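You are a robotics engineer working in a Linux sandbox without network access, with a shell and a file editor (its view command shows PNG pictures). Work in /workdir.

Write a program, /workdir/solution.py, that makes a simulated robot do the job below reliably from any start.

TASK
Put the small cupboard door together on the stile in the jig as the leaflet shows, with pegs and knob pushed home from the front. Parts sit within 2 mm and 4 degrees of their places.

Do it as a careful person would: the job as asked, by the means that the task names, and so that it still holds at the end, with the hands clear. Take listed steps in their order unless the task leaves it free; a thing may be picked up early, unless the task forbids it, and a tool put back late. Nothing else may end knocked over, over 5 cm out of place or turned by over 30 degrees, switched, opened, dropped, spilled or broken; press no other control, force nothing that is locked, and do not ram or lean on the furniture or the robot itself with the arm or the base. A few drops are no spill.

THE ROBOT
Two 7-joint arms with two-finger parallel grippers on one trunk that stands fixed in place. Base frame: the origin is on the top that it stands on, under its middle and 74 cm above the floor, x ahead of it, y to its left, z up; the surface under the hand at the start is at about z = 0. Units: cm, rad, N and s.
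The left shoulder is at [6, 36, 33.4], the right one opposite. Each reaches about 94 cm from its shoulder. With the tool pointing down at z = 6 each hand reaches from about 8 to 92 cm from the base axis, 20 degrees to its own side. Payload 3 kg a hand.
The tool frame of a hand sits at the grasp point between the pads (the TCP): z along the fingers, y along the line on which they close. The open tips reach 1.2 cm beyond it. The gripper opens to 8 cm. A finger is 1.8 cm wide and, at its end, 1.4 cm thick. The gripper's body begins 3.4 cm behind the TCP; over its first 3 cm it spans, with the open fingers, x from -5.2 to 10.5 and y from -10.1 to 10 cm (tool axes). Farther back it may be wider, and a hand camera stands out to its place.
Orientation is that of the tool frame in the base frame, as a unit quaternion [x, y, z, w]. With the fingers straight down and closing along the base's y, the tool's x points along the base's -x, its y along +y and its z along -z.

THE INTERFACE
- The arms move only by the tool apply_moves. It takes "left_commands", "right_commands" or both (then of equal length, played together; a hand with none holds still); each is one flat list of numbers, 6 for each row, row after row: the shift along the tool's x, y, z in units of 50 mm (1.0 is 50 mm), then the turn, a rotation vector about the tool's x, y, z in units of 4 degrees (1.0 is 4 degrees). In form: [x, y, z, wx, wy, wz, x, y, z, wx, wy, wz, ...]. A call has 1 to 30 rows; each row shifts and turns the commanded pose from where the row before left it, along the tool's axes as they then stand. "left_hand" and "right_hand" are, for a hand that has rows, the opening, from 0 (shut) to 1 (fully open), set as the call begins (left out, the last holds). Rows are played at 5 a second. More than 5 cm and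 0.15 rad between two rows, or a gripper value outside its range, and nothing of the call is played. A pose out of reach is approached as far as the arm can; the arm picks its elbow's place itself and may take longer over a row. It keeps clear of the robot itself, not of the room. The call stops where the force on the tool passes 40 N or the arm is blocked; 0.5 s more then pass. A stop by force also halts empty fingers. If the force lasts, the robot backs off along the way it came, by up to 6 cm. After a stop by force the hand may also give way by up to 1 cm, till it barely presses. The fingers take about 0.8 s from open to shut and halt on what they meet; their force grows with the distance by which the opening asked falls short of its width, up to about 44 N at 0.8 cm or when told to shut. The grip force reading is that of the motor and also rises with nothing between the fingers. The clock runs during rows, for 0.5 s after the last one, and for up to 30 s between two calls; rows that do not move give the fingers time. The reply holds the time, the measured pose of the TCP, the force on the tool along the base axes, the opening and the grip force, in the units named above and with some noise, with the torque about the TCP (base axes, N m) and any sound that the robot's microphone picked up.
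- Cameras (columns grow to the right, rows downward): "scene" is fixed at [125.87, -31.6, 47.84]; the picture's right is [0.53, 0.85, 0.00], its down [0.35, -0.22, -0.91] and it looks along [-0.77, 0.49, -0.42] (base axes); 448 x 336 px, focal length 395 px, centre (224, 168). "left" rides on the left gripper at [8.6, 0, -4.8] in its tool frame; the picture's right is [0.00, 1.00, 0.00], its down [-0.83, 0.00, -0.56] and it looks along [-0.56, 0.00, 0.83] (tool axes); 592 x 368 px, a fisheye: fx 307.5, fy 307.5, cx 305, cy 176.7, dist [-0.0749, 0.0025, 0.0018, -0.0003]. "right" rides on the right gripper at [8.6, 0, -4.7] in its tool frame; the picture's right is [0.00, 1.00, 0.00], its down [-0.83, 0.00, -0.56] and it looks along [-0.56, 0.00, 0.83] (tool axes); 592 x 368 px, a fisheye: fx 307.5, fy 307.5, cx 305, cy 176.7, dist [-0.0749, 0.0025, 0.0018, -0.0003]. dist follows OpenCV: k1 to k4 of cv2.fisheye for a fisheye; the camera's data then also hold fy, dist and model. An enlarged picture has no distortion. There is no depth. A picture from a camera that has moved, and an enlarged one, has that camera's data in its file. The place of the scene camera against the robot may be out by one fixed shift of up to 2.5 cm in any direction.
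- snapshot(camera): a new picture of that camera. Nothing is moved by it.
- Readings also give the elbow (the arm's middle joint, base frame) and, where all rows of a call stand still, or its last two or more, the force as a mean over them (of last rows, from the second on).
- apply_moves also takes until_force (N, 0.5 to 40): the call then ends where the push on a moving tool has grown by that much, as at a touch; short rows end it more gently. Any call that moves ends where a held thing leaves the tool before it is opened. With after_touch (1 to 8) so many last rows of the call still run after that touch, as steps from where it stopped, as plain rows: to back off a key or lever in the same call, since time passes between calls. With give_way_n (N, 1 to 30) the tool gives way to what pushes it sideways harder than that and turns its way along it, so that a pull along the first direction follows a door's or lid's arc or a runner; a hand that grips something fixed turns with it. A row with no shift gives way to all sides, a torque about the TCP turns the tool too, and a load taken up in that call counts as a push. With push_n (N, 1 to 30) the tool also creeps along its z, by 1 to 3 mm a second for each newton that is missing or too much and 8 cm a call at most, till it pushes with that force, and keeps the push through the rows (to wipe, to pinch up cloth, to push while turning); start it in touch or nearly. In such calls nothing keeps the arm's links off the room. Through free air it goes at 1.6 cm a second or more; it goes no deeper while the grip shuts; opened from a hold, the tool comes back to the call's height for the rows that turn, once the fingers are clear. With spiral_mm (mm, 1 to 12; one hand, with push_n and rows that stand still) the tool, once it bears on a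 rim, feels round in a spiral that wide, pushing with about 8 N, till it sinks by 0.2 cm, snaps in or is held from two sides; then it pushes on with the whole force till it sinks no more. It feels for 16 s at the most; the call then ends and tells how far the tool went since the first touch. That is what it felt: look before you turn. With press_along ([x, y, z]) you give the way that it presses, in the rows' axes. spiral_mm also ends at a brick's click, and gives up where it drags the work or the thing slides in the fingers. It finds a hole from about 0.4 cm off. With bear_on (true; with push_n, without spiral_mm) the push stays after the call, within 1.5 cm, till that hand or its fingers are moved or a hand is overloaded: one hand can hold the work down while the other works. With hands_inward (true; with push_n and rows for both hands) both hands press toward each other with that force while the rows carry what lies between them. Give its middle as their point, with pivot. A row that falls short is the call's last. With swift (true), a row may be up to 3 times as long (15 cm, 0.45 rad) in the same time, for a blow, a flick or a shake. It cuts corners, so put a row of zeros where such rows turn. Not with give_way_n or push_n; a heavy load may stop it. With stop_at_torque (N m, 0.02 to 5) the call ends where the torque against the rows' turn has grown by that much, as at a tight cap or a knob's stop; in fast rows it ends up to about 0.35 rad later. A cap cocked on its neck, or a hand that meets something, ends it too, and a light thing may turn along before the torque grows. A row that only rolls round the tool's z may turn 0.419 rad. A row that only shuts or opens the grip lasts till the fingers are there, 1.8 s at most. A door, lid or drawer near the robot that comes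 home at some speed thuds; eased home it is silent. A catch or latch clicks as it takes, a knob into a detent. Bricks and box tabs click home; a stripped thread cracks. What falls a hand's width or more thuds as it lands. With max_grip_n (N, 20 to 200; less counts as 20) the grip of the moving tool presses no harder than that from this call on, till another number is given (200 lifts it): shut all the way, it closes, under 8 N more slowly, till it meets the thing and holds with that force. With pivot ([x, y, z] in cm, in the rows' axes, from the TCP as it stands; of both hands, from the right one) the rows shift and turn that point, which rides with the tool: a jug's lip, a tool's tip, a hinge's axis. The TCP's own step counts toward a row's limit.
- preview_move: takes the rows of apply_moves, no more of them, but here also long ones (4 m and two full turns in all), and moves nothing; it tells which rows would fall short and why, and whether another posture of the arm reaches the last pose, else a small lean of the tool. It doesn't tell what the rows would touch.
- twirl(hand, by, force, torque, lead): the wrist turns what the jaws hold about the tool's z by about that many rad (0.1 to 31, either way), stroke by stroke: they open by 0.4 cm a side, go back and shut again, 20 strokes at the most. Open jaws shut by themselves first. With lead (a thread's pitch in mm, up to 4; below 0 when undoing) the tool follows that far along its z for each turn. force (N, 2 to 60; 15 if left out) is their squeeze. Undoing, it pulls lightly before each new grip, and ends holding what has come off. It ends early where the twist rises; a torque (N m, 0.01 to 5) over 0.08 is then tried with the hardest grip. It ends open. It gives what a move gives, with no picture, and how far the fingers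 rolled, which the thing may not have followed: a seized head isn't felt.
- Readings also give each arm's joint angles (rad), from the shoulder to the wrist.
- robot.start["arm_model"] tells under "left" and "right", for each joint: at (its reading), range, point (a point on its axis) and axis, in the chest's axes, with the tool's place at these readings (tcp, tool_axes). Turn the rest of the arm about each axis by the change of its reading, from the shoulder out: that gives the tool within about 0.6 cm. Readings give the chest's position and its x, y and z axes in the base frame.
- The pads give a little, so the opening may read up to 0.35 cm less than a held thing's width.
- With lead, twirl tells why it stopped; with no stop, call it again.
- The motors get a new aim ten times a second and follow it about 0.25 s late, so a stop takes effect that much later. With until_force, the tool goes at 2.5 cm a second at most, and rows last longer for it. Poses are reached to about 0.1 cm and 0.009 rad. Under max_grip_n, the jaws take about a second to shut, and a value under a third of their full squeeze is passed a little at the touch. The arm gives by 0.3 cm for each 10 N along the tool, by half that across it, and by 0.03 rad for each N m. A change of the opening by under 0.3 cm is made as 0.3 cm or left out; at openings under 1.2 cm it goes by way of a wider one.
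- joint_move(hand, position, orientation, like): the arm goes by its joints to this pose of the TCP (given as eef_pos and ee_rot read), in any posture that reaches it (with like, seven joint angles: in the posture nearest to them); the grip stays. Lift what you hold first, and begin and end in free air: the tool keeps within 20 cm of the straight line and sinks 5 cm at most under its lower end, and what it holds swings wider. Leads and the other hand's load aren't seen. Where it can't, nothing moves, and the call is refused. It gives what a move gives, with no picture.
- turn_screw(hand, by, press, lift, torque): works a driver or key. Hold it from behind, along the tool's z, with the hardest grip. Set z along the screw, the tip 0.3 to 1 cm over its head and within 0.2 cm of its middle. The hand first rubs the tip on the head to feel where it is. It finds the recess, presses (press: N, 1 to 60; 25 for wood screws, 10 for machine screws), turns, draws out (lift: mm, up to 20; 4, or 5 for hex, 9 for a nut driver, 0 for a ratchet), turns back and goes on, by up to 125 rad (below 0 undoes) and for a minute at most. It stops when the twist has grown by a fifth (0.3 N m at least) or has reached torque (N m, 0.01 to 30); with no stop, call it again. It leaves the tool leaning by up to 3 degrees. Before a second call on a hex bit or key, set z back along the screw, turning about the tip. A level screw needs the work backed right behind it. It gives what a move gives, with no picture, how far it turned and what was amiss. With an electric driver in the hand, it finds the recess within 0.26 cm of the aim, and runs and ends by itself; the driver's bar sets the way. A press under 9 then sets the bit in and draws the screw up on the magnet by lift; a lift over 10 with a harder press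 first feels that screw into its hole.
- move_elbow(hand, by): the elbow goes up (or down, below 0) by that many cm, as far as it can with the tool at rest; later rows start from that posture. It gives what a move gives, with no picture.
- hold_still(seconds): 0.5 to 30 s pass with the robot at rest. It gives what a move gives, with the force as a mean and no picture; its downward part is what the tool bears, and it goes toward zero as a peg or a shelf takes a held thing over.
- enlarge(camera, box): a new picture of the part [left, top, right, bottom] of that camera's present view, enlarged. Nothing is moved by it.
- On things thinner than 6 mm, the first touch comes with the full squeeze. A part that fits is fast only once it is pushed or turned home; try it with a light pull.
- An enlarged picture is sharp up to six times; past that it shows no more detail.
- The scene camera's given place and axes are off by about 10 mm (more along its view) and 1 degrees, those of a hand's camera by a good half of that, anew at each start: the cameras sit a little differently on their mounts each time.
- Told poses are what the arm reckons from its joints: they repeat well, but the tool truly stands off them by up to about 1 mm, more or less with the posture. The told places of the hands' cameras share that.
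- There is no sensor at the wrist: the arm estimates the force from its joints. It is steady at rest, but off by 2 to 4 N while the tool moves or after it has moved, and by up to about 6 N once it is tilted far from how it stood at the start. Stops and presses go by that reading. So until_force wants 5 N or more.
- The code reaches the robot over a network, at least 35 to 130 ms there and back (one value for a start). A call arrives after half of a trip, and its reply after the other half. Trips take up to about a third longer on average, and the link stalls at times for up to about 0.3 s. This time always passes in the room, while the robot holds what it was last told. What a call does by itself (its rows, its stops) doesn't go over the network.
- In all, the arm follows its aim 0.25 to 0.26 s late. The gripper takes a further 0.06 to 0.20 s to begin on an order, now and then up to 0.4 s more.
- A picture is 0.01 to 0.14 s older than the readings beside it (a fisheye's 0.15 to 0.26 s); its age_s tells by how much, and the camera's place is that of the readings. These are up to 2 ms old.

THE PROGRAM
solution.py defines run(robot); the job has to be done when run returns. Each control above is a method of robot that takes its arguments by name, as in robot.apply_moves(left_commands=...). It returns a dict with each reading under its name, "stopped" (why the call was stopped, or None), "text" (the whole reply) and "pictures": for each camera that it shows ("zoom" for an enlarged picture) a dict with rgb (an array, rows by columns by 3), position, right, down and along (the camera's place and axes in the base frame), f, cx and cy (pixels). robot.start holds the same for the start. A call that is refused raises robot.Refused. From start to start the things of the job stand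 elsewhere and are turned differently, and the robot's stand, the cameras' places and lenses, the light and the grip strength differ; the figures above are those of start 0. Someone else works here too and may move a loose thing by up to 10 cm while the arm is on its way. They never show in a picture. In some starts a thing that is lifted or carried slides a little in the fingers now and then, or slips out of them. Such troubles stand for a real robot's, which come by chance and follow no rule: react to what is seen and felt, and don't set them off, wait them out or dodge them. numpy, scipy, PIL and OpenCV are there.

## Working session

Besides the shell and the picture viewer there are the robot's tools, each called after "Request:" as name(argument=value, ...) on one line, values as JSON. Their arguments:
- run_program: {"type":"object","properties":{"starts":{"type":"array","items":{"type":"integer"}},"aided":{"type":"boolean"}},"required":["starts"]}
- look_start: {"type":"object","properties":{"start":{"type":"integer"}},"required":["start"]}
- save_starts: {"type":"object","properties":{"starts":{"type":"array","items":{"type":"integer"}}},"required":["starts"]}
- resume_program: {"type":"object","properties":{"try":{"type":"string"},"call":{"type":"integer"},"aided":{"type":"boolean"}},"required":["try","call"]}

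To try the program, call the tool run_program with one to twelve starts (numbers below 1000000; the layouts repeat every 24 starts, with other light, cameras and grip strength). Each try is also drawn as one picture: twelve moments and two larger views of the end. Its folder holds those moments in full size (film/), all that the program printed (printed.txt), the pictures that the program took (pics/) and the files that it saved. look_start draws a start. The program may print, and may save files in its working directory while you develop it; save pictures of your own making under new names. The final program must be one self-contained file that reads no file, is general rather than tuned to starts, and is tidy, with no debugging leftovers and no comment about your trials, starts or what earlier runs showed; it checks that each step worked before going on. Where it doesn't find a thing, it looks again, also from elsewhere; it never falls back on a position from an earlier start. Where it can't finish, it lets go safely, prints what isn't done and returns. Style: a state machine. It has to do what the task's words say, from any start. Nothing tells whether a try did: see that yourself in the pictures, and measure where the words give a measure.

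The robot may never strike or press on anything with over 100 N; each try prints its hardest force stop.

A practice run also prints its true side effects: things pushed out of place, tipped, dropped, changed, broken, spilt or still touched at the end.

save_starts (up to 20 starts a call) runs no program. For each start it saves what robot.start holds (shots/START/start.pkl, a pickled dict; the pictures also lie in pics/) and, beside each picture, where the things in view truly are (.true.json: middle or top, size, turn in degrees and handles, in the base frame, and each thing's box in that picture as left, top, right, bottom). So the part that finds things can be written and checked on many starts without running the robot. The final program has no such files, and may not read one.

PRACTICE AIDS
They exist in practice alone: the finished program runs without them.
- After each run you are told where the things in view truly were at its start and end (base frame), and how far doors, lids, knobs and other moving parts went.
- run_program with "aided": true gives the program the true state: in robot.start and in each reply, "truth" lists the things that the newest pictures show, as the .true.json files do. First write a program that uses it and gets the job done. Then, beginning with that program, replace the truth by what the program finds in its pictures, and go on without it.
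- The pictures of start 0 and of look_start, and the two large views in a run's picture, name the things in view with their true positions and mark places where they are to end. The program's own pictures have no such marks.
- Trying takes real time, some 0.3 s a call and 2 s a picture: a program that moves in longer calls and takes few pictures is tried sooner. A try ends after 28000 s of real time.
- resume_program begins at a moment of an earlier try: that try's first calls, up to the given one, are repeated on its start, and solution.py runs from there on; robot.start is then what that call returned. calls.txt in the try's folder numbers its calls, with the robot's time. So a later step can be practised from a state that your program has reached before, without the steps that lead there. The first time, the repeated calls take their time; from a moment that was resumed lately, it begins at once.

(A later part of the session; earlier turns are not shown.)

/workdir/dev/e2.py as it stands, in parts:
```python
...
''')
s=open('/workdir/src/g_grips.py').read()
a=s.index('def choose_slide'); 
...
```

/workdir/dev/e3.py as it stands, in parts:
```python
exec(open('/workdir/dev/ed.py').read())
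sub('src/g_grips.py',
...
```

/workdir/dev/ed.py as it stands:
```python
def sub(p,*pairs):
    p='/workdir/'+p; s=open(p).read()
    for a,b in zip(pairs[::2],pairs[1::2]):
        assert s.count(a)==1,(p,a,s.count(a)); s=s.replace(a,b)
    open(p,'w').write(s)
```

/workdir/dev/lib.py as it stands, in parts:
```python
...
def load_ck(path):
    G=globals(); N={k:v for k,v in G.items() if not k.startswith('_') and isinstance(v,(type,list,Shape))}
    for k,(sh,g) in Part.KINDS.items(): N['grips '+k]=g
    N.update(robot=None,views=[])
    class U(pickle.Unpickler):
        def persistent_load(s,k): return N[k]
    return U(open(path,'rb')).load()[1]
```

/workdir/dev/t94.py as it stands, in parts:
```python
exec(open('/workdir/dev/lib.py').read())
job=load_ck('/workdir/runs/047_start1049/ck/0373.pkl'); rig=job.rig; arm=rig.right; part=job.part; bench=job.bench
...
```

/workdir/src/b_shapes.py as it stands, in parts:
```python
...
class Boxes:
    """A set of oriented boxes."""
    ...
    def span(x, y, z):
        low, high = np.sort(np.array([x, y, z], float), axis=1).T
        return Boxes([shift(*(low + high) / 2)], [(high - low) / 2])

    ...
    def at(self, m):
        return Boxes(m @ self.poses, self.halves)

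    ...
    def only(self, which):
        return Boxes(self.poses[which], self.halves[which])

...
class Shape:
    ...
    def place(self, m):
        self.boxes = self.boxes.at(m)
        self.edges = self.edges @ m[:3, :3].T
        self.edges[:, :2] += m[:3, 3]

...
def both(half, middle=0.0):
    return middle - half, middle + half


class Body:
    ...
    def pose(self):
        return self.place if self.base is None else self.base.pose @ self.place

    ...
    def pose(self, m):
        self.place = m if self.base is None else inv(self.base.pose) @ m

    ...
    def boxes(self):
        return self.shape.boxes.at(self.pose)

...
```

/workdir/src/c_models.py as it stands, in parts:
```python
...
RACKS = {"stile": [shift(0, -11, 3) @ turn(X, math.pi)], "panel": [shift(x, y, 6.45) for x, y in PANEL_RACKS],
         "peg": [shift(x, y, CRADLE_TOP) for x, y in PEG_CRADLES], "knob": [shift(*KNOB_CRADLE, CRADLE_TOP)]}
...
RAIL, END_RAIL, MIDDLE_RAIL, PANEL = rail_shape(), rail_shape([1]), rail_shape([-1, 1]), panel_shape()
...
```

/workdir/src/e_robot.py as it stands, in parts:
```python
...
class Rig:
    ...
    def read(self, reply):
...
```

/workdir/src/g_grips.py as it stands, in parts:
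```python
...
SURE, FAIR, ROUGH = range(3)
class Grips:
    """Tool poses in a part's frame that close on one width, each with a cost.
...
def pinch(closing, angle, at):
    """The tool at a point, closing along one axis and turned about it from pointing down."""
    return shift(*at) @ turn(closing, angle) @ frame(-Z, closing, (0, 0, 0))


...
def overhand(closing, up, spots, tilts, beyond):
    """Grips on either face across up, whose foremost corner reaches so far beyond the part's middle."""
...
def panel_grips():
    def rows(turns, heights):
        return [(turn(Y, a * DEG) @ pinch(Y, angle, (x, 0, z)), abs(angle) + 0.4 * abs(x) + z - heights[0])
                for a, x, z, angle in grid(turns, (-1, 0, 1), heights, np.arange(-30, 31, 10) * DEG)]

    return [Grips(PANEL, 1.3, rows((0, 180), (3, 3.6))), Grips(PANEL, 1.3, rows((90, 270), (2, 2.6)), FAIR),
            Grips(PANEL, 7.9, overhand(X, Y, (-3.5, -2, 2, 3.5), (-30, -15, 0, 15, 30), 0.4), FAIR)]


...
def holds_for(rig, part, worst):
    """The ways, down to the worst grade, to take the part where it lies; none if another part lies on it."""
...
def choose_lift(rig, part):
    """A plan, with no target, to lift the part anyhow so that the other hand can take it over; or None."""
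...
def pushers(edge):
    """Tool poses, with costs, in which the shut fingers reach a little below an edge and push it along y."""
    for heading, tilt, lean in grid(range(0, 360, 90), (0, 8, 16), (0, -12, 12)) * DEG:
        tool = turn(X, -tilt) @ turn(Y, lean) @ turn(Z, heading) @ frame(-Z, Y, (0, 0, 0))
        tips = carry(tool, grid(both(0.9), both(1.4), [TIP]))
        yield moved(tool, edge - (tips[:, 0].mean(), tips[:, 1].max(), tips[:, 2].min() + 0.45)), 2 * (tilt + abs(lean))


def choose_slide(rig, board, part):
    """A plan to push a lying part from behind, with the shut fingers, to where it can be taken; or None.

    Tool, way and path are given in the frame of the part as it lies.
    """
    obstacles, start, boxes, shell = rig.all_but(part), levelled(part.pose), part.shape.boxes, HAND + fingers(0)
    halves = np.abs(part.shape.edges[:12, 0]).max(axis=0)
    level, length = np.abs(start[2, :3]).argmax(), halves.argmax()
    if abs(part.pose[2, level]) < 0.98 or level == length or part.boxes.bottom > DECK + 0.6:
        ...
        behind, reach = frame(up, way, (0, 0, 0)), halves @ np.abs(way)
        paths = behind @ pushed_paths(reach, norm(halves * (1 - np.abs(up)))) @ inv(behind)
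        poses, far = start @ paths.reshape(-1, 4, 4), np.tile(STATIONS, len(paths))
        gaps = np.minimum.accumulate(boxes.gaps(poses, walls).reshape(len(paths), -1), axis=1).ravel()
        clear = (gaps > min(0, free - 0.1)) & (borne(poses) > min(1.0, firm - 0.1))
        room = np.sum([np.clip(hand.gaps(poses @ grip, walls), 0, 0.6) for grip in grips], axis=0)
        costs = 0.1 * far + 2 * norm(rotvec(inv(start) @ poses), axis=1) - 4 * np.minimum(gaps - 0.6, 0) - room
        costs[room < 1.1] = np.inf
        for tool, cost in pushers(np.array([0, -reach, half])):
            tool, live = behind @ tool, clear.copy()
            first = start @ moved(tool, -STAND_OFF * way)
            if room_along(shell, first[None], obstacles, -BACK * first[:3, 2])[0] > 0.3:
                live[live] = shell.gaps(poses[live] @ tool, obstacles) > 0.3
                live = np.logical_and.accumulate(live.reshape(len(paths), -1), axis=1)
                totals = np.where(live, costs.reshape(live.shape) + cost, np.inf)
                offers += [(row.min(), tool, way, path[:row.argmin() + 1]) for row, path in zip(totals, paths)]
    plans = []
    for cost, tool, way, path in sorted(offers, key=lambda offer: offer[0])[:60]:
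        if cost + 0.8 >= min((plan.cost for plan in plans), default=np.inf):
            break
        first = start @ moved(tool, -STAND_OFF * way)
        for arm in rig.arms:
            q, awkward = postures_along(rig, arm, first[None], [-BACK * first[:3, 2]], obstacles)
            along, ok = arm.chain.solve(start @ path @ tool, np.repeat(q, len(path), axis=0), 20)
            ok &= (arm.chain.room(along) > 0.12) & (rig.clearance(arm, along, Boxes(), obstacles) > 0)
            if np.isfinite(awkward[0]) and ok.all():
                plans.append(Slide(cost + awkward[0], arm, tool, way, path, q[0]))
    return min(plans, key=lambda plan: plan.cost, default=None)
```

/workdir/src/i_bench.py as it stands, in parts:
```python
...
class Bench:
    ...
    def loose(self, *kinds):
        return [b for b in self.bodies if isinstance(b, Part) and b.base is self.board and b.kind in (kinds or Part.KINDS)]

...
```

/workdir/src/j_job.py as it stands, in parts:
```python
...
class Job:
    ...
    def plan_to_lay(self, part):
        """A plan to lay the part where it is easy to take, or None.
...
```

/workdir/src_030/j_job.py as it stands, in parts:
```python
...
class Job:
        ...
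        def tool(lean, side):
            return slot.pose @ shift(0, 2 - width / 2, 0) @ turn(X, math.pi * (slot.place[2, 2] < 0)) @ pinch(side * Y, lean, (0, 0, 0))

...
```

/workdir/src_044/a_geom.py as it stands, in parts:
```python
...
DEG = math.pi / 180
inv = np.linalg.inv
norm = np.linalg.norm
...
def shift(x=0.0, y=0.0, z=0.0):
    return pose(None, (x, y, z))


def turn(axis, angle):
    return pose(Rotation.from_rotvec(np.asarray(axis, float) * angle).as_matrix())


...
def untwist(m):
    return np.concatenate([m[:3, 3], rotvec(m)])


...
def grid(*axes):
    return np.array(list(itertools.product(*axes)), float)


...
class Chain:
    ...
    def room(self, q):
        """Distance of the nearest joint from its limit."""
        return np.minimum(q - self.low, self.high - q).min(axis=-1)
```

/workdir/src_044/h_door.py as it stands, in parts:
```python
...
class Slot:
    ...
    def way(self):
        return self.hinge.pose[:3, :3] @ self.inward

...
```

View /workdir/dev/m.png

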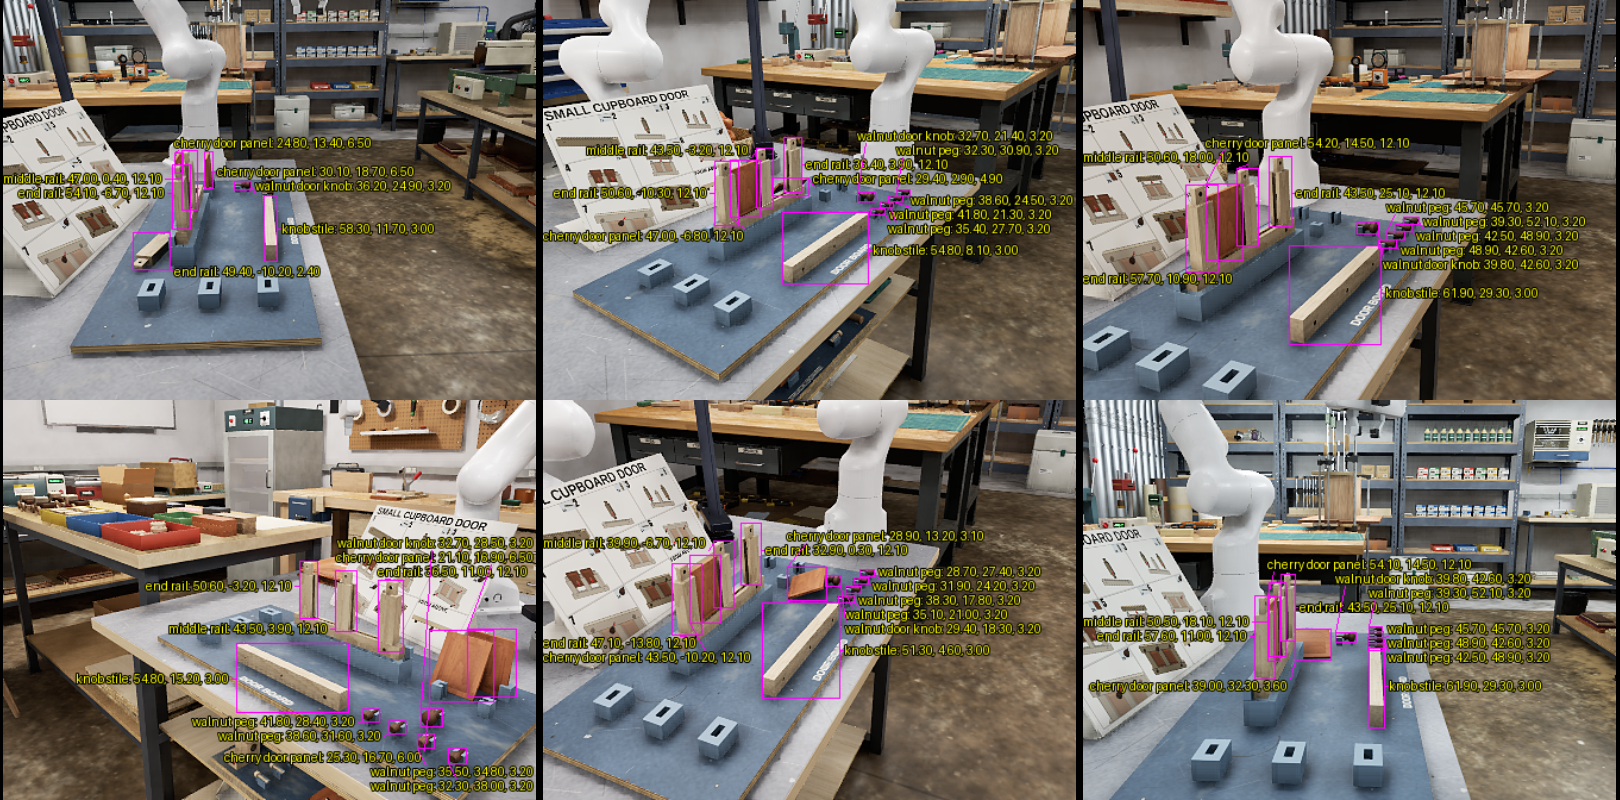

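```bash
cd /workdir && export OMP_NUM_THREADS=1 && cat > dev/t95.py <<'E'
exec(open('/workdir/dev/lib.py').read())
NEW=HAND; OLD=HAND.only([0,1,2,3,5,6])+Boxes.span((0, 9), both(2.4), (-16, -11.5)).at(turn(Z, 225 * DEG))
for ck in ('0057','0079'):
  for name,HAND in (('new',NEW),('old',OLD)):
    job=load_ck(f'/workdir/runs/048_start1056/ck/{ck}.pkl'); rig=job.rig; bench=job.bench
    part=[r for r in bench.loose('rail') if r.place[1,3]>8][0]
    t=time.time()
    print(ck,name,untwist(inv(bench.board.pose)@bench.leaflet.pose),'holds',len(holds_for(rig,part,SURE)),len(holds_for(rig,part,FAIR)),'lay',job.plan_to_lay(part) is not None,end=' ')
    s=choose_slide(rig,bench.board,part); print('slide',s and (s.cost,s.arm.name,untwist(part.place@s.path[-1])),time.time()-t)
print(part.place,part.pose); print(bench.leaflet.shape.boxes.poses[:,:3,3],bench.leaflet.shape.boxes.halves)
E
python3 dev/t95.py; sed -n '75,127p' src/c_models.py
```

```text
0057 new [-14.638  17.348   0.052  -0.001   0.     -0.003] holds 0 0 lay False slide None 5.974246263504028
0057 old [-14.638  17.348   0.052  -0.001   0.     -0.003] holds 0 0 lay False slide None 6.014338970184326
0079 new [-14.622  17.391   0.04   -0.      0.004  -0.002] holds 0 0 lay False slide None 6.142602443695068
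0079 old [-14.622  17.391   0.04   -0.      0.004  -0.002] holds 0 0 lay False slide None 6.284046649932861
[[ 0.267  0.     0.964 -9.125]
 [ 0.964  0.002 -0.267 10.801]
 [-0.002  1.     0.     2.442]
 [ 0.     0.     0.     1.   ]] [[ -0.871   0.001  -0.492  49.396]
 [ -0.492  -0.004   0.871 -10.232]
 [ -0.001   1.      0.004   2.477]
 [  0.      0.      0.      1.   ]]
[[ 0.     7.678 13.213]
 [ 0.    11.15   2.55 ]
 [ 0.    13.15   5.95 ]
 [ 0.    15.15   9.35 ]
 [ 0.    17.15  12.75 ]] [[21.   15.15  0.25]
 [21.    8.15  2.55]
 [21.    6.15  5.95]
 [21.    4.15  9.35]
 [21.    2.15 12.75]]
    s.boxes += Boxes.span(both(35), both(17), (0, DECK))
    for a, b in zip(oblong(both(35), both(17), DECK), np.roll(oblong(both(35), both(17), DECK), -1, axis=0)):
        s.edge(a, b, Z, Z, warm=np.cross(b - a, Z))
    s.block(both(14), (2.8, 7.2), (DECK, 5.2), skip=-Z)
    s.block(both(14), (6.03, 7.2), (5.2, 7.2), skip=-Z)
    for x, y in SOCKETS:
        s.block(both(2.4, x), both(1.6, y), (DECK, SOCKET_TOP), skip=-Z)
        s.mark(oblong(both(1.05, x), both(0.44, y), SOCKET_TOP), Z)
    for (x, y), side in itertools.product(PANEL_RACKS, (-1, 1)):
        s.block((x + 3.03 * side, x + 4.83 * side), both(1.1, y), (DECK, 3.9), skip=-Z, solid=False)
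        for inner, across in ((4.0, both(1.1, y)), (3.03, (y - 1.1, y - 0.3)), (3.03, (y + 0.3, y + 1.1))):
            s.boxes += Boxes.span((x + inner * side, x + 4.83 * side), across, (DECK, 3.9))
    for (x, y), side in itertools.product(PEG_CRADLES + [KNOB_CRADLE], (-1, 1)):
        s.block((x + 0.33 * side, x + 0.8 * side), (y + 0.4, y + 1.7), (DECK, CRADLE_TOP), skip=-Z)
    for x, y in PEG_CRADLES:
        s.boxes += Boxes.span(both(0.25, x), (y - 0.9, y - 0.3), (DECK, 2.55))
    s.boxes += Boxes.span(both(0.25, KNOB_CRADLE[0]), both(0.3, KNOB_CRADLE[1] - 1.65), (DECK, 2.1))
    return s


def leaflet_shape():
    """The sheet rises from its front edge, at the origin, toward +y."""
    s = Shape()
    s.mark(oblong(both(21), (0, 29.7), 0), Z)
    s.boxes += Boxes.span(both(21), (0, 30.3), (-0.5, 0))
    s.place(LEAFLET_SLOPE)
    for y in (3, 7, 11, 15):
        s.boxes += Boxes.span(both(21), (y, 19.3), (0, 1.7 * y))
    return s


BOARD, LEAFLET = board_shape(), leaflet_shape()
HINGE_STILE, KNOB_STILE = stile_shape(JOINTS[::2], foot=-0.8), stile_shape(JOINTS)
RAIL, END_RAIL, MIDDLE_RAIL, PANEL = rail_shape(), rail_shape([1]), rail_shape([-1, 1]), panel_shape()
PEG = pin_shape([(-1.2, 0.45), (-0.95, 0.65), (0, 0.65)], 0.3)
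KNOB = pin_shape([(-2.4, 0.58), (-2.0, 1.1), (-1.3, 1.1), (-0.7, 0.55), (-0.15, 0.8), (0, 0.8)], 0.35)

# The hand in its tool frame: body, neck, flange, counter box, the wrist's grip and cable, camera and its stalk.
HAND = (Boxes.span(both(2.1), (-10.2, 10.2), (-11, -3.4)) + Boxes.span(both(3.1), both(6), (-11.5, -7))
        + Boxes.span(both(4.2), both(4.2), (-17, -11.3)) + Boxes.span((-5.2, -2), both(1.8), (-8.5, -4.5))
        + Boxes.span(both(2.9), both(9.3), (-15.2, -11.3))
        + Boxes.span(both(1.6), both(1.6), both(1.4)).at(shift(9.6, 0, -7) @ turn(Y, -34 * DEG))
        + Boxes.span((2, 9), both(0.6), (-10, -7)))
CAMERA_MOUNT = frame(np.array([-0.562, 0, 0.827]), np.array([-0.827, 0, -0.562]), (8.6, 0, -4.75))


def fingers(gap):
    boxes = Boxes()
    for side in (-1, 1):
        boxes += Boxes.span(both(0.9), (side * gap / 2, side * (gap / 2 + 1.4)), (-1.0, 1.2))
        boxes += Boxes.span(both(1.0), (side * (gap / 2 + 0.6), side * (gap / 2 + 2.0)), (-1.9, -0.9))
        boxes += Boxes.span(both(1.1), (side * (gap / 2 + 1.1), side * (gap / 2 + 2.65)), (-3.5, -1.9))
    return boxes
```

```bash
cd /workdir && export OMP_NUM_THREADS=1 && cat > dev/t96.py <<'E'
exec(open('/workdir/dev/lib.py').read())
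import inspect
src=open('/workdir/src/g_grips.py').read(); src=src[src.index('def choose_slide'):]
src=src.replace("        for tool, cost in pushers(","        print('way',start[:3,:3]@way@board.pose[:3,:3],'clear',clear.sum(),'roomy',np.isfinite(costs).sum(),'both',(clear&np.isfinite(costs)).sum(),room[clear].max(initial=0))\n        for tool, cost in pushers(")
src=src.replace("    plans = []\n","    print(len(offers),sum(np.isfinite(o[0]) for o in offers))\n    plans = []\n")
src=src.replace("                live[live] =","                print('p',end='')\n                live[live] =")
src=src.replace("            if np.isfinite(awkward[0]) and ok.all():","            print(arm.name,awkward,ok.mean())\n            if np.isfinite(awkward[0]) and ok.all():")
exec(src)
job=load_ck(f'/workdir/runs/048_start1056/ck/0079.pkl'); rig=job.rig; bench=job.bench
part=[r for r in bench.loose('rail') if r.place[1,3]>8][0]
choose_slide(rig,bench.board,part)
E
python3 dev/t96.py | head -30
```

```text
way [ 0.964 -0.267 -0.004] clear 56 roomy 22 both 0 0.1487982814951657
pppppway [-0.964  0.267  0.004] clear 210 roomy 88 both 0 0.0
ppppway [ 0.267  0.964 -0.001] clear 66 roomy 0 both 0 0.0
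way [-0.267 -0.964  0.001] clear 0 roomy 143 both 0 0.0
pppppppp442 0
```

```bash
cd /workdir; for s in 1057 1060 1062 1064 1067; do ls runs/048_start$s/ck | tr '\n' ' ' | cut -c1-200; echo; done; dev/L.sh 048_start1057 261 275; dev/L.sh 048_start1067 300 378 | grep -v 'track\|board'; dev/L.sh 048_start1062 227 510 | grep -v 'track\|board\|scene' | cut -c1-120; sed -n '/^def find_part/,$p' src/f_find.py
```

```text
0030.pkl 0055.pkl 0095.pkl 0133.pkl 0172.pkl 0212.pkl 0231.pkl 0261.pkl 0280.pkl 0287.pkl 0314.pkl 0316.pkl 0318.pkl 0320.pkl 0322.pkl 0324.pkl 0326.pkl 0328.pkl 0330.pkl 0332.pkl 0334.pkl 0336.pkl 03

0032.pkl 0057.pkl 0079.pkl 0094.pkl 0135.pkl 0173.pkl 0211.pkl 0260.pkl 0285.pkl 0315.pkl 0317.pkl 0319.pkl 0321.pkl 0323.pkl 0325.pkl 0327.pkl 0329.pkl 0331.pkl 0333.pkl 0335.pkl 0337.pkl 0339.pkl 03

0030.pkl 0054.pkl 0074.pkl 0103.pkl 0128.pkl 0168.pkl 0209.pkl 0230.pkl 0260.pkl 0316.pkl 0371.pkl 0426.pkl 0482.pkl 0506.pkl 0508.pkl 0510.pkl 0512.pkl 0514.pkl 0516.pkl 0518.pkl 0520.pkl 0522.pkl 05

0030.pkl 0057.pkl 0072.pkl 0112.pkl 0155.pkl 0196.pkl 0237.pkl 0258.pkl 0288.pkl 0290.pkl 0292.pkl 0294.pkl 0296.pkl 0298.pkl 0300.pkl 0302.pkl 0304.pkl 0306.pkl 0308.pkl 0310.pkl 0312.pkl 0314.pkl 

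0032.pkl 0059.pkl 0074.pkl 0114.pkl 0128.pkl 0134.pkl 0160.pkl 0172.pkl 0210.pkl 0250.pkl 0275.pkl 0305.pkl 0331.pkl 0377.pkl 0381.pkl 0383.pkl 0385.pkl 0387.pkl 0389.pkl 0391.pkl 0393.pkl 0395.pkl 03

[261 t400] scene 0.84
[261 t400] [ 0.278 -0.082 -0.495  0.004  0.011  0.01 ] [-0.192  0.016 -0.369 -0.006  0.002  0.001] [ 1.164  1.527 -0.366  0.008 -0.001  0.016] 0.03 0.01 0.03 0.01 0.03 0.
[261 t400] board board:0.91/2000 hinge:0.83/1181 stile:0.97/1615 rail:0.78/980 rail:0.77/1149 rail:0.79/1028 panel:0.86/474
[261 t400] find panel 0.81
[261 t400] found panel [15.205  9.18   5.516 -0.184 -0.941  2.609]
[262 t400] track 0.89 0.89 [-0.  0. -0.]
[262 t400] ===== panel right 4.1 False x [ 0.352  0.869 -0.348] z [-0.13  -0.322 -0.938] at [15.04   8.774  7.751]
[268 t416]   align 0.9 0.80>0.80 [-0.04   0.012  0.007] 
[268 t416] seek panel 0.97 [-0.036  0.03   0.014 -0.002  0.007 -0.009]
[273 t426]    [apply_moves stopped] stopped in row 1 (right hand): the force on the tool passed its limit at 42 N (the re
[274 t426] shut 0.0 7.9 [-1.7  1.3  4.3] 30.7
[274 t426] !!! trouble in TAKE the fingers missed the panel
[274 t426] --- RECOVER
[305 t541] scene 0.78
[305 t541] [ 0.133 -0.129 -0.224  0.    -0.011  0.012] [ 0.146 -0.073  0.607 -0.006 -0.01  -0.008] [-0.817  0.828  0.637 -0.011  0.013 -0.009] 0.02 0.04 0.01 0.03 0.01 0.
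[305 t541] seek panel 0.18 0.41 0.39 0.42 [ 0.841 -1.666 -1.374 -0.094 -0.035 -0.054]
[305 t541] seek panel 0.26 0.37 0.32 0.33 [ 0.363 -0.112  0.679 -0.016  0.01   0.024]
[305 t541] seek panel 0.16 0.32 0.32 0.31 [-0.695  0.684 -1.267 -0.051 -0.011  0.132]
[305 t541] seek panel 0.12 0.18 0.34 0.35 [-0.889  2.068 -0.549  0.062  0.027  0.149]
[305 t541] seek panel 0.33 0.32 0.33 0.3 [-1.684  0.394 -2.202 -0.011  0.075  0.17 ]
[305 t541] seek panel 0.2 0.21 0.18 0.19 [ 0.29  -0.769 -0.619  0.067  0.011 -0.096]
[305 t541] seek panel 0.44 0.4 0.44 0.44 [ 0.114 -0.383 -0.393  0.125 -0.013 -0.17 ]
[305 t541] seek panel 0.22 0.36 0.29 0.31 [-0.418  0.045  0.796  0.061 -0.026 -0.005]
[305 t541] seek panel 0.39 0.44 0.62 0.75 [-2.141 -1.267 -0.526 -0.028  0.031 -0.056]
[305 t541] seek panel 0.29 0.41 0.46 0.41 [ 0.92  -1.924 -1.264 -0.139  0.132 -0.047]
[305 t541] seek panel 0.25 0.44 0.47 0.44 [-0.191 -0.613 -1.116  0.045  0.042 -0.217]
[305 t541] seek panel 0.19 0.23 0.21 0.28 [-2.669 -1.671  2.214  0.036  0.006  0.229]
[305 t541] seek panel 0.29 0.36 0.37 0.44 [-1.456 -0.911 -1.042 -0.039 -0.062 -0.059]
[305 t541] seek panel 0.14 0.19 0.28 0.3 [-1.836 -1.89   1.73   0.062  0.047  0.042]
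[305 t541] seek panel 0.26 0.46 0.51 0.53 [-0.996 -1.047 -1.635  0.073 -0.1    0.002]
[305 t541] seek panel 0.3 0.41 0.69 0.46 [-1.629 -0.241 -3.156  0.013  0.018 -0.145]
[305 t541] find weak panel 0.62
[306 t541] --- SEARCH
[331 t609] find weak panel 0.77
[331 t609] found panel [18.242  3.088  3.672  0.333  1.927 -1.86 ]
[332 t609] ===== panel right 0.7 True x [-0.985  0.001 -0.174] z [ 0.174 -0.003 -0.985] at [-5.009  5.024 15.129]
[337 t623]    [refused] joint_move it found no way there; nothing moved
[339 t626]    [refused] joint_move it found no way there; nothing moved
[343 t631]   align 0.86 0.94>0.94 [-0.009  0.052  0.062] 
[343 t631] seek panel 0.48 0.87 [ 0.217  0.027  0.194 -0.018  0.004  0.004]
[346 t637] shut 1.23 1.3 [ 0.1 -0.4  2.8] 36.3
[353 t652] helper [  5.082 -19.084   1.633]
[356 t652]   align 0.86 0.78>0.79 [ 0.009 -0.007  0.008] helper 0.93>0.93 [ 0.03  -0.032 -0.035]
[356 t652] seek panel 0.75 0.75 0.75 0.75 [-0.042  0.008  0.06  -0.003 -0.002  0.011]
[356 t652] measure panel 0.8 door 0.86 hand [-0.027  0.004  0.059 -0.003 -0.002  0.012] 0
[360 t656] measure panel 0.79 door 0.86 hand [-0.029 -0.002  0.071 -0.004 -0.002  0.014] 3
[362 t660] pushed 10 left 9.931 [-1.556  0.421 -0.103] [ 0.043 -0.004  0.   ]
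[364 t668] pushed 10 left -0.029 [1.391 3.098 7.41 ] [ 0.03  -0.089  0.   ]
[367 t668]   align 0.9 0.86>0.86 [ 0.054 -0.095  0.011] helper 0.87>0.87 [ 0.06  -0.08  -0.016]
[367 t668] seek panel 0.72 0.8 0.73 0.77 [-0.39   0.018  0.061 -0.021  0.021 -0.004]
[367 t668] measure panel 0.83 door 0.9 hand [-0.653  0.067  0.197 -0.019  0.008  0.004] 0
[367 t668] entered -0.02 0.55 0.02
[377 t681]   align 0.89 0.87>0.87 [ 0.038 -0.055 -0.014] 
[377 t681] out panel -0.056 0.94 0.61 0.57 0.23 0.31 0.15 0.23 0.25
[378 t681] !!! trouble in CHOOSE no hand can get at the panel
[378 t681] --- RECOVER
[227 t392] @@@ dropped panel 0.76 [27.1  18.37 27.12] 0.0
[227 t392] !!! trouble in INSERT dropped for practice
[227 t392] --- RECOVER
[230 t399] --- SURVEY
[260 t448] [-0.504 -0.322  0.163  0.003  0.001 -0.007] [-0.512  0.054  0.845 -0.001  0.002  0.   ] [-0.695 -0.25   2.679
[260 t448] seek panel 0.14 0.31 0.36 0.3 [-0.756  1.405 -2.481  0.025 -0.03   0.108]
[260 t448] seek panel 0.24 0.39 0.32 0.31 [-0.479  0.74   1.489  0.035 -0.021 -0.183]
[260 t448] seek panel 0.19 0.25 0.24 0.23 [ 1.162  0.271 -1.032  0.033 -0.113  0.021]
[260 t448] seek panel 0.27 0.24 0.32 0.26 [-2.136  1.205 -1.612 -0.02   0.055  0.046]
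[260 t448] seek panel 0.24 0.22 0.29 0.27 [ 0.625  1.684 -1.323 -0.063  0.043 -0.163]
[260 t448] seek panel 0.2 0.31 0.34 0.33 [-2.128  0.452 -0.341  0.043 -0.042  0.02 ]
[260 t448] seek panel 0.19 0.22 0.26 0.38 [-2.177  1.35   1.335  0.056 -0.027 -0.004]
[260 t448] seek panel 0.28 0.32 0.3 0.31 [ 0.146 -0.283  1.419 -0.009 -0.059 -0.097]
[260 t448] find weak panel 0.62
[261 t448] --- SEARCH
[285 t508] seek panel 0.13 0.22 0.41 0.43 [-2.199 -1.416  1.277  0.072 -0.003  0.178]
[285 t508] seek panel 0.17 0.22 0.26 0.26 [-1.864  1.353 -1.319  0.02   0.076  0.106]
[285 t508] seek panel 0.12 0.16 0.43 0.41 [-2.626 -1.227  1.098  0.052  0.007  0.134]
[285 t508] seek panel 0.14 0.22 0.24 0.23 [-1.633  1.02  -1.766  0.01   0.028  0.008]
[285 t508] seek panel 0.11 0.26 0.4 0.45 [-2.524 -0.772  0.404  0.026 -0.029  0.133]
[285 t508] seek panel 0.14 0.19 0.22 0.22 [-1.591  1.44  -2.005 -0.015  0.038 -0.122]
[285 t508] seek panel 0.15 0.18 0.37 0.37 [-2.299 -1.326  0.416  0.043 -0.002 -0.022]
[285 t508] seek panel 0.17 0.19 0.27 0.26 [-2.09   1.501 -2.155 -0.063  0.051 -0.076]
[285 t508] find weak panel 0.62
[315 t576] [-0.42  -0.286  0.143  0.003 -0.    -0.006] [-0.535  0.041  0.832 -0.001  0.002  0.001] [-0.85  -0.276  2.675
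[315 t576] seek panel 0.19 0.34 0.22 0.2 [-1.022  1.206  1.273  0.013 -0.082  0.141]
[315 t576] seek panel 0.22 0.3 0.33 0.31 [ 1.153  1.655 -2.116  0.024  0.02  -0.018]
[315 t576] seek panel 0.25 0.2 0.26 0.26 [2.29  1.215 0.22  0.1   0.003 0.177]
[315 t576] seek panel 0.29 0.29 0.31 0.39 [-2.23   1.689 -1.791  0.112  0.049  0.006]
[315 t576] seek panel 0.27 0.28 0.28 0.27 [ 1.837 -1.046 -1.795  0.014 -0.007  0.133]
[315 t576] seek panel 0.23 0.38 0.26 0.23 [ 0.722 -0.2   -1.214 -0.042  0.075  0.035]
[315 t576] seek panel 0.3 0.34 0.52 0.58 [-1.364 -0.727  1.372  0.113 -0.114  0.012]
[315 t576] seek panel 0.27 0.27 0.32 0.32 [ 2.26  -0.026 -0.971 -0.017  0.058  0.119]
[315 t576] seek panel 0.34 0.46 0.55 0.71 [-1.525 -1.303 -2.381 -0.133 -0.026  0.033]
[315 t576] seek panel 0.26 0.45 0.65 0.68 [-1.462 -2.033 -1.478 -0.165  0.362  0.167]
[315 t576] seek panel 0.33 0.4 0.69 0.69 [-1.752 -1.006 -1.148 -0.138 -0.035 -0.105]
[315 t576] seek panel 0.21 0.54 0.87 [-1.911 -2.073 -1.593 -0.039  0.08   0.033]
[315 t576] seek panel 0.27 0.22 0.41 0.36 [ 1.498  0.244  2.046 -0.017  0.057  0.034]
[315 t576] seek panel 0.07 0.13 0.17 0.19 [-2.636 -1.246  1.627  0.01  -0.009  0.004]
[315 t576] seek panel 0.28 0.4 0.38 0.4 [0.294 1.37  0.954 0.013 0.05  0.034]
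[315 t576] seek panel 0.12 0.14 0.18 0.17 [-1.857 -2.487  1.232 -0.026 -0.038  0.008]
[315 t576] find weak panel 0.62
[315 t576] !!! trouble in SEARCH a panel is not to be found
[315 t576] --- RECOVER
[317 t608] --- SEARCH
[340 t646] seek panel 0.21 0.27 0.3 0.28 [-0.932  0.496 -1.304 -0.032  0.017  0.061]
[340 t646] seek panel 0.19 0.3 0.36 0.31 [-1.422  2.154 -2.076  0.023 -0.006  0.068]
[340 t646] seek panel 0.17 0.23 0.27 0.29 [ 0.59   1.806 -1.461 -0.06  -0.015 -0.207]
[340 t646] seek panel 0.26 0.41 0.41 0.37 [ 0.193  0.848 -0.193 -0.018  0.005  0.041]
[340 t646] seek panel 0.18 0.33 0.31 0.31 [-1.668  0.809 -0.26   0.035 -0.028 -0.082]
[340 t646] seek panel 0.15 0.24 0.24 0.28 [ 0.615  2.373 -1.764  0.056  0.036 -0.118]
[340 t646] seek panel 0.21 0.3 0.32 0.35 [-0.538 -0.657  2.498  0.009 -0.006  0.022]
[340 t646] seek panel 0.23 0.29 0.32 0.33 [ 1.163 -0.407  0.245 -0.017 -0.021 -0.087]
[340 t646] seek panel 0.24 0.32 0.43 0.35 [-0.446 -1.968  2.106  0.006 -0.025  0.121]
[340 t646] seek panel 0.19 0.18 0.24 0.21 [-1.189  1.61   1.225  0.022  0.033  0.005]
[340 t646] seek panel 0.23 0.26 0.32 0.29 [ 1.318  0.06   2.165 -0.023  0.031 -0.069]
[340 t646] seek panel 0.21 0.24 0.26 0.27 [1.103 1.855 1.107 0.005 0.004 0.134]
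[340 t646] find weak panel 0.62
[370 t711] [-0.435 -0.286  0.141  0.003 -0.    -0.007] [-0.536  0.042  0.835 -0.001  0.002  0.001] [-0.848 -0.288  2.668
[370 t711] seek panel 0.23 0.25 0.25 0.26 [ 1.989  0.316 -1.1   -0.023  0.019  0.174]
[370 t711] seek panel 0.25 0.25 0.31 0.35 [-2.181  1.074 -1.844  0.061 -0.071  0.03 ]
[370 t711] seek panel 0.18 0.34 0.42 0.44 [-1.645  1.098  0.459  0.057 -0.112  0.166]
[370 t711] seek panel 0.26 0.33 0.26 0.29 [ 0.23   0.214  0.464  0.042  0.024 -0.141]
[370 t711] seek panel 0.26 0.35 0.26 0.33 [-0.201  0.469 -1.043  0.103 -0.104  0.011]
[370 t711] seek panel 0.19 0.34 0.33 0.31 [ 1.18  -0.916 -0.712  0.036  0.015 -0.027]
[370 t711] seek panel 0.19 0.22 0.26 0.3 [ 2.398  0.833 -0.713  0.056 -0.04   0.152]
[370 t711] seek panel 0.21 0.27 0.36 0.33 [-2.198  1.294 -1.659  0.085 -0.049 -0.038]
[370 t711] seek panel 0.35 0.41 0.41 0.35 [ 1.967 -1.753 -0.606 -0.024  0.053  0.046]
[370 t711] seek panel 0.23 0.42 0.47 0.56 [-2.543 -0.867 -3.516  0.03  -0.005  0.021]
[370 t711] seek panel 0.27 0.3 0.41 0.35 [ 1.525  0.179  2.047 -0.006  0.063  0.032]
[370 t711] seek panel 0.1 0.14 0.14 0.17 [-2.317 -1.161  1.923 -0.001  0.014  0.063]
[370 t711] seek panel 0.33 0.44 0.7 0.7 [-1.599 -0.909 -1.395 -0.137 -0.033 -0.134]
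[370 t711] seek panel 0.21 0.55 0.8 0.82 [-1.47  -2.356 -1.736 -0.045  0.093  0.004]
[370 t711] seek panel 0.35 0.31 0.32 0.39 [ 1.747 -1.249 -0.136 -0.017  0.058 -0.058]
[370 t711] seek panel 0.11 0.17 0.21 0.17 [-2.276 -1.828  0.831  0.022  0.003 -0.021]
[370 t711] find weak panel 0.62
[370 t711] !!! trouble in SEARCH a panel is not to be found
[370 t711] --- RECOVER
[372 t743] --- SEARCH
[395 t779] seek panel 0.25 0.43 0.66 0.71 [-1.437 -0.992 -2.184 -0.12  -0.078 -0.044]
[395 t779] seek panel 0.2 0.27 0.43 0.45 [-1.847 -2.019 -2.621 -0.133  0.04   0.009]
[395 t779] seek panel 0.23 0.29 0.48 0.56 [-1.365 -0.698 -2.039 -0.136 -0.02  -0.25 ]
[395 t779] seek panel 0.3 0.36 0.79 0.96 [-1.856 -1.633 -3.168 -0.005  0.006 -0.12 ]
[395 t779] seek panel 0.28 0.49 0.73 0.76 [-1.43  -0.242 -1.516 -0.174 -0.057 -0.107]
[395 t779] seek panel 0.34 0.39 0.94 [-2.403 -0.736 -3.441  0.074 -0.119  0.004]
[395 t779] seek panel 0.2 0.25 0.3 0.37 [-0.071 -1.615 -2.073  0.067  0.005 -0.22 ]
[395 t779] seek panel 0.06 0.08 0.15 0.16 [-2.343 -1.22   2.126 -0.009  0.006  0.108]
[395 t779] find weak panel 0.62
[425 t844] [-0.428 -0.283  0.153  0.004 -0.    -0.007] [-0.52   0.066  0.839 -0.001  0.002  0.001] [-0.818 -0.283  2.662
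[425 t844] seek panel 0.22 0.26 0.25 0.27 [ 1.297  2.568 -0.865  0.071  0.009 -0.099]
[425 t844] seek panel 0.24 0.31 0.34 0.35 [-2.029  1.065 -2.247  0.062 -0.029  0.028]
[425 t844] seek panel 0.33 0.34 0.31 0.3 [ 0.958  0.903 -0.317  0.033  0.001  0.077]
[425 t844] seek panel 0.2 0.3 0.32 0.28 [ 1.629 -0.329 -1.55   0.106 -0.054 -0.115]
[425 t844] seek panel 0.2 0.36 0.43 0.53 [-2.393 -0.444  0.385  0.111 -0.053 -0.062]
[425 t844] seek panel 0.29 0.32 0.29 0.17 [-0.197  0.466  1.11   0.041 -0.009 -0.063]
[425 t844] seek panel 0.29 0.4 0.4 0.37 [-0.98   0.141  0.267  0.027 -0.068  0.075]
[425 t844] seek panel 0.21 0.31 0.33 0.31 [ 0.341  0.289  0.298  0.035 -0.024 -0.138]
[425 t844] seek panel 0.29 0.37 0.72 0.62 [-1.583 -1.636 -2.498 -0.146 -0.008  0.015]
[425 t844] seek panel 0.29 0.43 0.66 0.56 [-2.261 -1.041 -3.174 -0.033  0.01   0.166]
[425 t844] seek panel 0.3 0.34 0.68 0.7 [-1.535 -1.521 -2.47  -0.143 -0.022 -0.179]
[425 t844] seek panel 0.29 0.41 0.75 0.6 [-2.293 -1.513 -3.097 -0.012  0.027 -0.039]
[425 t844] seek panel 0.29 0.3 0.42 0.4 [ 0.026 -2.384 -1.455  0.011  0.042 -0.2  ]
[425 t844] seek panel 0.11 0.14 0.24 0.23 [-1.371 -2.019  0.767 -0.032 -0.013 -0.268]
[425 t844] seek panel 0.32 0.3 0.4 0.39 [ 1.678 -1.257 -0.651  0.015  0.063 -0.007]
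[425 t844] seek panel 0.11 0.16 0.15 0.15 [-0.67  -0.881  0.378 -0.007 -0.008  0.05 ]
[425 t844] find weak panel 0.62
[425 t844] !!! trouble in SEARCH a panel is not to be found
[425 t844] --- RECOVER
[427 t876] --- SEARCH
[451 t914] missing panel 0.47 98
[451 t914] seek panel 0.17 0.32 0.37 0.37 [-1.777  2.267 -2.551 -0.016  0.019  0.026]
[451 t914] seek panel 0.22 0.28 0.34 0.29 [ 0.916  1.478 -0.656 -0.038 -0.018  0.012]
[451 t914] seek panel 0.18 0.22 0.27 0.25 [-0.944  2.038 -1.693 -0.044 -0.033 -0.181]
[451 t914] seek panel 0.19 0.24 0.21 0.2 [-0.411  0.264  0.171 -0.032 -0.004 -0.063]
[451 t914] seek panel 0.23 0.27 0.32 0.35 [-1.053  1.494 -1.006  0.052  0.032 -0.106]
[451 t914] seek panel 0.23 0.33 0.32 0.3 [-0.841  0.099 -0.038  0.029  0.004 -0.069]
[451 t914] seek panel 0.22 0.29 0.35 0.32 [ 1.333 -1.014 -0.229  0.009  0.008  0.145]
[451 t914] seek panel 0.27 0.26 0.29 0.28 [ 1.079  1.619 -0.886 -0.068 -0.023 -0.173]
[451 t914] seek panel 0.3 0.36 0.46 0.5 [ 0.476 -1.441 -1.125  0.1   -0.271 -0.105]
[451 t914] seek panel 0.24 0.28 0.61 0.62 [-1.898 -1.108 -1.004 -0.247  0.314 -0.049]
[451 t914] seek panel 0.29 0.4 0.48 0.57 [ 0.295 -1.759 -1.881 -0.088 -0.173  0.024]
[451 t914] seek panel 0.08 0.15 0.18 0.17 [-2.051 -1.964  1.887 -0.045 -0.037  0.162]
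[451 t914] seek panel 0.35 0.54 0.59 0.59 [ 0.036 -1.507 -0.603 -0.08  -0.141 -0.047]
[451 t914] seek panel 0.12 0.18 0.19 0.19 [-1.207 -0.93  -1.66  -0.047  0.007 -0.123]
[451 t914] seek panel 0.27 0.41 0.51 0.47 [ 0.374 -2.15  -0.13   0.067 -0.256 -0.067]
[451 t914] seek panel 0.26 0.31 0.67 0.64 [-1.705 -1.868  0.33  -0.24   0.378 -0.044]
[451 t914] find weak panel 0.62
[451 t914] seek panel 0.19 0.35 0.33 0.35 [-0.73   1.606 -1.08   0.056 -0.036 -0.025]
[451 t914] seek panel 0.19 0.32 0.31 0.27 [ 1.007  0.221 -1.03  -0.011 -0.021 -0.042]
[451 t914] seek panel 0.09 0.21 0.23 0.21 [1.36  2.003 0.6   0.016 0.037 0.079]
[451 t914] seek panel 0.12 0.27 0.3 0.35 [-2.145  2.853  1.516 -0.057 -0.039 -0.   ]
[451 t914] seek panel 0.22 0.24 0.31 0.29 [-0.579  1.921 -1.79   0.028  0.05  -0.252]
[451 t914] seek panel 0.22 0.26 0.3 0.3 [ 1.265  1.731  1.074 -0.033  0.039 -0.176]
[451 t914] seek panel 0.17 0.19 0.33 0.39 [ 2.149  0.302 -1.413 -0.015 -0.051  0.055]
[451 t914] seek panel 0.19 0.24 0.31 0.35 [-0.283  1.89  -0.192  0.007 -0.021  0.042]
[451 t914] find weak panel 0.62
[481 t992] [-0.491 -0.311  0.184  0.003  0.001 -0.007] [-0.533  0.066  0.873 -0.     0.002  0.   ] [-0.739 -0.277  2.668
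[481 t992] find weak panel 0.77
[481 t992] found panel [24.994 11.711  6.438 -0.04   0.002  0.003]
[481 t992] seek panel 0.17 0.29 0.38 0.36 [-2.042 -2.091  1.283  0.044 -0.013  0.01 ]
[481 t992] seek panel 0.19 0.28 0.3 0.27 [-1.411  1.202 -2.41   0.069  0.047 -0.14 ]
[481 t992] seek panel 0.26 0.35 0.55 0.58 [-1.808 -1.5    0.691  0.081 -0.047 -0.068]
[481 t992] seek panel 0.22 0.29 0.28 0.27 [ 0.618 -0.384  0.867  0.05  -0.014 -0.061]
[481 t992] seek panel 0.23 0.28 0.34 0.34 [ 1.801  1.861 -0.619  0.028  0.001 -0.19 ]
[481 t992] seek panel 0.25 0.27 0.3 0.36 [-0.61   0.504 -2.108  0.119  0.014 -0.291]
[481 t992] seek panel 0.31 0.47 0.38 0.36 [-0.497 -0.078  0.426  0.055 -0.04   0.045]
[481 t992] seek panel 0.31 0.26 0.31 0.31 [-0.05   0.267  0.412  0.087  0.039 -0.041]
[481 t992] find weak panel 0.62
[481 t992] !!! trouble in SEARCH a panel is not to be found
[481 t992] --- RECOVER
[483 t1024] --- SEARCH
[506 t1058] seek panel 0.15 0.31 0.51 0.5 [-2.359 -0.784  0.732  0.085 -0.031  0.108]
[506 t1058] seek panel 0.15 0.2 0.28 0.25 [-0.816  0.73  -2.245  0.01  -0.014 -0.06 ]
[506 t1058] seek panel 0.2 0.44 0.52 0.56 [-1.476 -1.198 -0.607  0.094 -0.034  0.019]
[506 t1058] seek panel 0.18 0.19 0.2 0.19 [ 0.864 -0.174 -0.205 -0.008 -0.027  0.117]
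[506 t1058] seek panel 0.2 0.59 0.52 0.54 [-1.012 -0.74  -0.738  0.15  -0.121  0.062]
[506 t1058] seek panel 0.16 0.18 0.17 0.17 [ 1.05  -0.104 -0.126 -0.004 -0.012  0.067]
[506 t1058] seek panel 0.17 0.39 0.52 0.52 [-1.258 -1.064 -0.409  0.14  -0.084 -0.063]
[506 t1058] seek panel 0.19 0.21 0.2 0.18 [0.73  0.093 0.883 0.006 0.008 0.076]
[506 t1058] find weak panel 0.72
[506 t1058] found panel [21.932  8.748  6.039 -0.005  0.726  3.04 ]
[507 t1058] !!! trouble in CHOOSE no hand can get at the panel
[507 t1058] --- RECOVER
[509 t1079] !!! trouble in CHOOSE no hand can get at the panel
[509 t1079] --- RECOVER
def find_part(kind, shape, views, board, known, rng, near, within):
    """The pose of a shape, lying anyhow so far from a point, that the known bodies do not account for; or None.

    A heap fills more of the hull than one part does, so the last round also seeks round each guess.
    """
    extent = np.ptp(shape.edges[:, 0], axis=0)
    step, hull = min(1.0, 0.1 * extent.max()), Hull(views, board, known)
    lumps = [lump for lump in hull.lumps(near, within, step) if len(lump) * step ** 3 > 0.12 * extent.prod()]
    best, found, slack = 0.62, None, [0.6, 0.6, 0.6, 0.15, 0.15, 0.15]
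    rolls = [turn(np.eye(3)[extent.argmax()], k * 90 * DEG) for k in range(4 if kind == "stile" else 2)]
    for lump, heap in [(lump, False) for lump in lumps[:1] + lumps[:4]] + [(lump, True) for lump in lumps[:2]]:
        if heap and best > 0.72:
            break
        for m in hull.guesses(shape, lump, step, rng):
            for start in (m, *levelled(m) @ rolls):
                body = Body(kind, shape, start)
                if heap and start is not m:
                    seek(views, body, shift(*body.middle), [1.8 * step] * 3 + [0.03, 0.03, 0.15], slack, known, rng)
                share, count = fit(views, {body: slack}, known, reach=(0.7, 0.35, 0.15), count=60)[body]
                share *= min(1, count / 120)
                if share > best and shape.boxes.gaps(body.pose[None], hull.solids)[0] > -0.4:
                    best, found = share, body.pose
            if best > 0.8:
                log("find", kind, round(best, 2))  # DBG
                return found
    log("find weak", kind, round(best, 2))  # DBG
    return found
```

```bash
cd /workdir && export OMP_NUM_THREADS=1 && cp -r src src_048 && python3 - <<'E'
exec(open('dev/ed.py').read())
sub('src/g_grips.py','''    def rows(turns, heights):
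        return [(turn(Y, a * DEG) @ pinch(Y, angle, (x, 0, z)), abs(angle) + 0.4 * abs(x) + z - heights[0])
                for a, x, z, angle in grid(turns, (-1, 0, 1), heights, np.arange(-30, 31, 10) * DEG)]

    return [Grips(PANEL, 1.3, rows((0, 180), (3, 3.6))), Grips(PANEL, 1.3, rows((90, 270), (2, 2.6)), FAIR),
            Grips(PANEL, 7.9, overhand(X, Y, (-3.5, -2, 2, 3.5), (-30, -15, 0, 15, 30), 0.4), FAIR)]
''','''    def rows(turns, spots, heights, angles, skews):
        return [(turn(Y, a * DEG) @ shift(x, 0, z) @ turn(X, skew * DEG) @ pinch(Y, angle * DEG, (0, 0, 0)),
                 abs(angle) * DEG + 3 * abs(skew) * DEG + 0.4 * abs(x) + z - heights[0])
                for a, x, z, angle, skew in grid(turns, spots, heights, angles, skews)]

    anyhow = range(-60, 61, 20), (-32, -16, 0, 16, 32)
    faces = rows((0, 180), (-3, -1, 1, 3), (3.6, 4.6), *anyhow) + rows((90, 270), (-4, -2, 0, 2, 4), (2.5, 3.5), *anyhow)
    edges = overhand(X, Y, (-3.5, -2, 2, 3.5), range(-45, 46, 15), 0.4)
    return [Grips(PANEL, 1.3, rows((0, 180), (-1, 0, 1), (3, 3.6), range(-30, 31, 10), [0])),
            Grips(PANEL, 0.95, faces, FAIR), Grips(PANEL, 7.9, [(tool, cost + 2) for tool, cost in edges], FAIR)]
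''')
E
cat > dev/t97.py <<'E'
exec(open('/workdir/dev/lib.py').read())
CASES=[('047_start1049','0288'),('047_start1049','0340'),('048_start1057','0261'),('048_start1057','0314'),('048_start1060','0315'),('048_start1062','0506'),('048_start1064','0288'),('048_start1067','0331'),('048_start1067','0377'),('048_start1056','0079'),('048_start1056','0160')]
def case(k):
    d,ck=CASES[k]; job=load_ck(f'/workdir/runs/{d}/ck/{ck}.pkl'); b=job.bench
    if '1056' in d: part=[r for r in b.loose('rail') if r.place[1,3]>8][0]
    else: part=max(b.loose('panel'),key=lambda p:min(norm(p.place[:3,3]-r[:3,3]) for r in RACKS['panel']))
    part.failures=[]
    return job,part
if __name__=='__main__' and len(sys.argv)>1:
  for k in range(len(CASES)):
    job,part=case(k); rig=job.rig; t=time.time()
    h=holds_for(rig,part,FAIR); t1=time.time()-t
    p=choose_lift(rig,part) if part.kind=='panel' else job.plan_to_lay(part)
    B=inv(job.bench.board.pose)
    print(k,CASES[k],part.place[:3,3],'n',part.place[:3,1],collections.Counter(x.width for x in h).most_common(),p and (round(p.cost,1),p.arm.name,p.hold.width,p.hold.tool[:3,3],p.hold.tool[:3,2]),round(t1,1),round(time.time()-t,1))
E
python3 dev/t97.py 1
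```

```text
0 ('047_start1049', '0288') [15.347 10.2    4.964] n [-0.168 -0.627 -0.761] [(0.95, 14), (7.9, 10)] (np.float64(2.5), 'right', 0.95, array([-2.5,  0. ,  4. ]), array([ 0.481,  0.138, -0.866])) 1.7 4.3
1 ('047_start1049', '0340') [15.481 12.176  2.19 ] n [-0.006  0.014  1.   ] [(7.9, 1)] None 1.6 3.3
2 ('048_start1057', '0261') [15.205  9.18   5.516] n [-0.289 -0.714 -0.638] [(0.95, 50), (7.9, 12)] (np.float64(0.8), 'right', 0.95, array([-3. ,  0. ,  3.6]), array([ 0.643,  0.   , -0.766])) 1.8 6.2
3 ('048_start1057', '0314') [14.314 10.627  4.927] n [-0.241 -0.594 -0.768] [(7.9, 8), (0.95, 7)] (np.float64(2.7), 'right', 0.95, array([-2.5,  0. ,  4. ]), array([ 0.481,  0.138, -0.866])) 1.5 3.6
4 ('048_start1060', '0315') [ 7.02  13.902  2.184] n [-0.017 -0.004  1.   ] [] None 1.3 2.6
5 ('048_start1062', '0506') [21.932  8.748  6.039] n [-0.016 -0.892  0.452] [(0.95, 40)] (np.float64(1.5), 'left', 0.95, array([3. , 0. , 3.6]), array([-0.342,  0.   , -0.94 ])) 1.6 5.0
6 ('048_start1064', '0288') [21.936 -1.319  3.134] n [-0.124  0.311  0.942] [] None 1.9 3.9
7 ('048_start1067', '0331') [18.242  3.088  3.672] n [ 0.463  0.067 -0.884] [] None 1.9 3.7
8 ('048_start1067', '0377') [18.242  3.088  3.672] n [ 0.463  0.067 -0.884] [] None 1.9 3.7
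9 ('048_start1056', '0079') [-9.125 10.801  2.442] n [0.    0.002 1.   ] [] None 1.1 2.7
10 ('048_start1056', '0160') [-9.125 10.801  2.442] n [0.    0.002 1.   ] [] None 1.1 2.7
```

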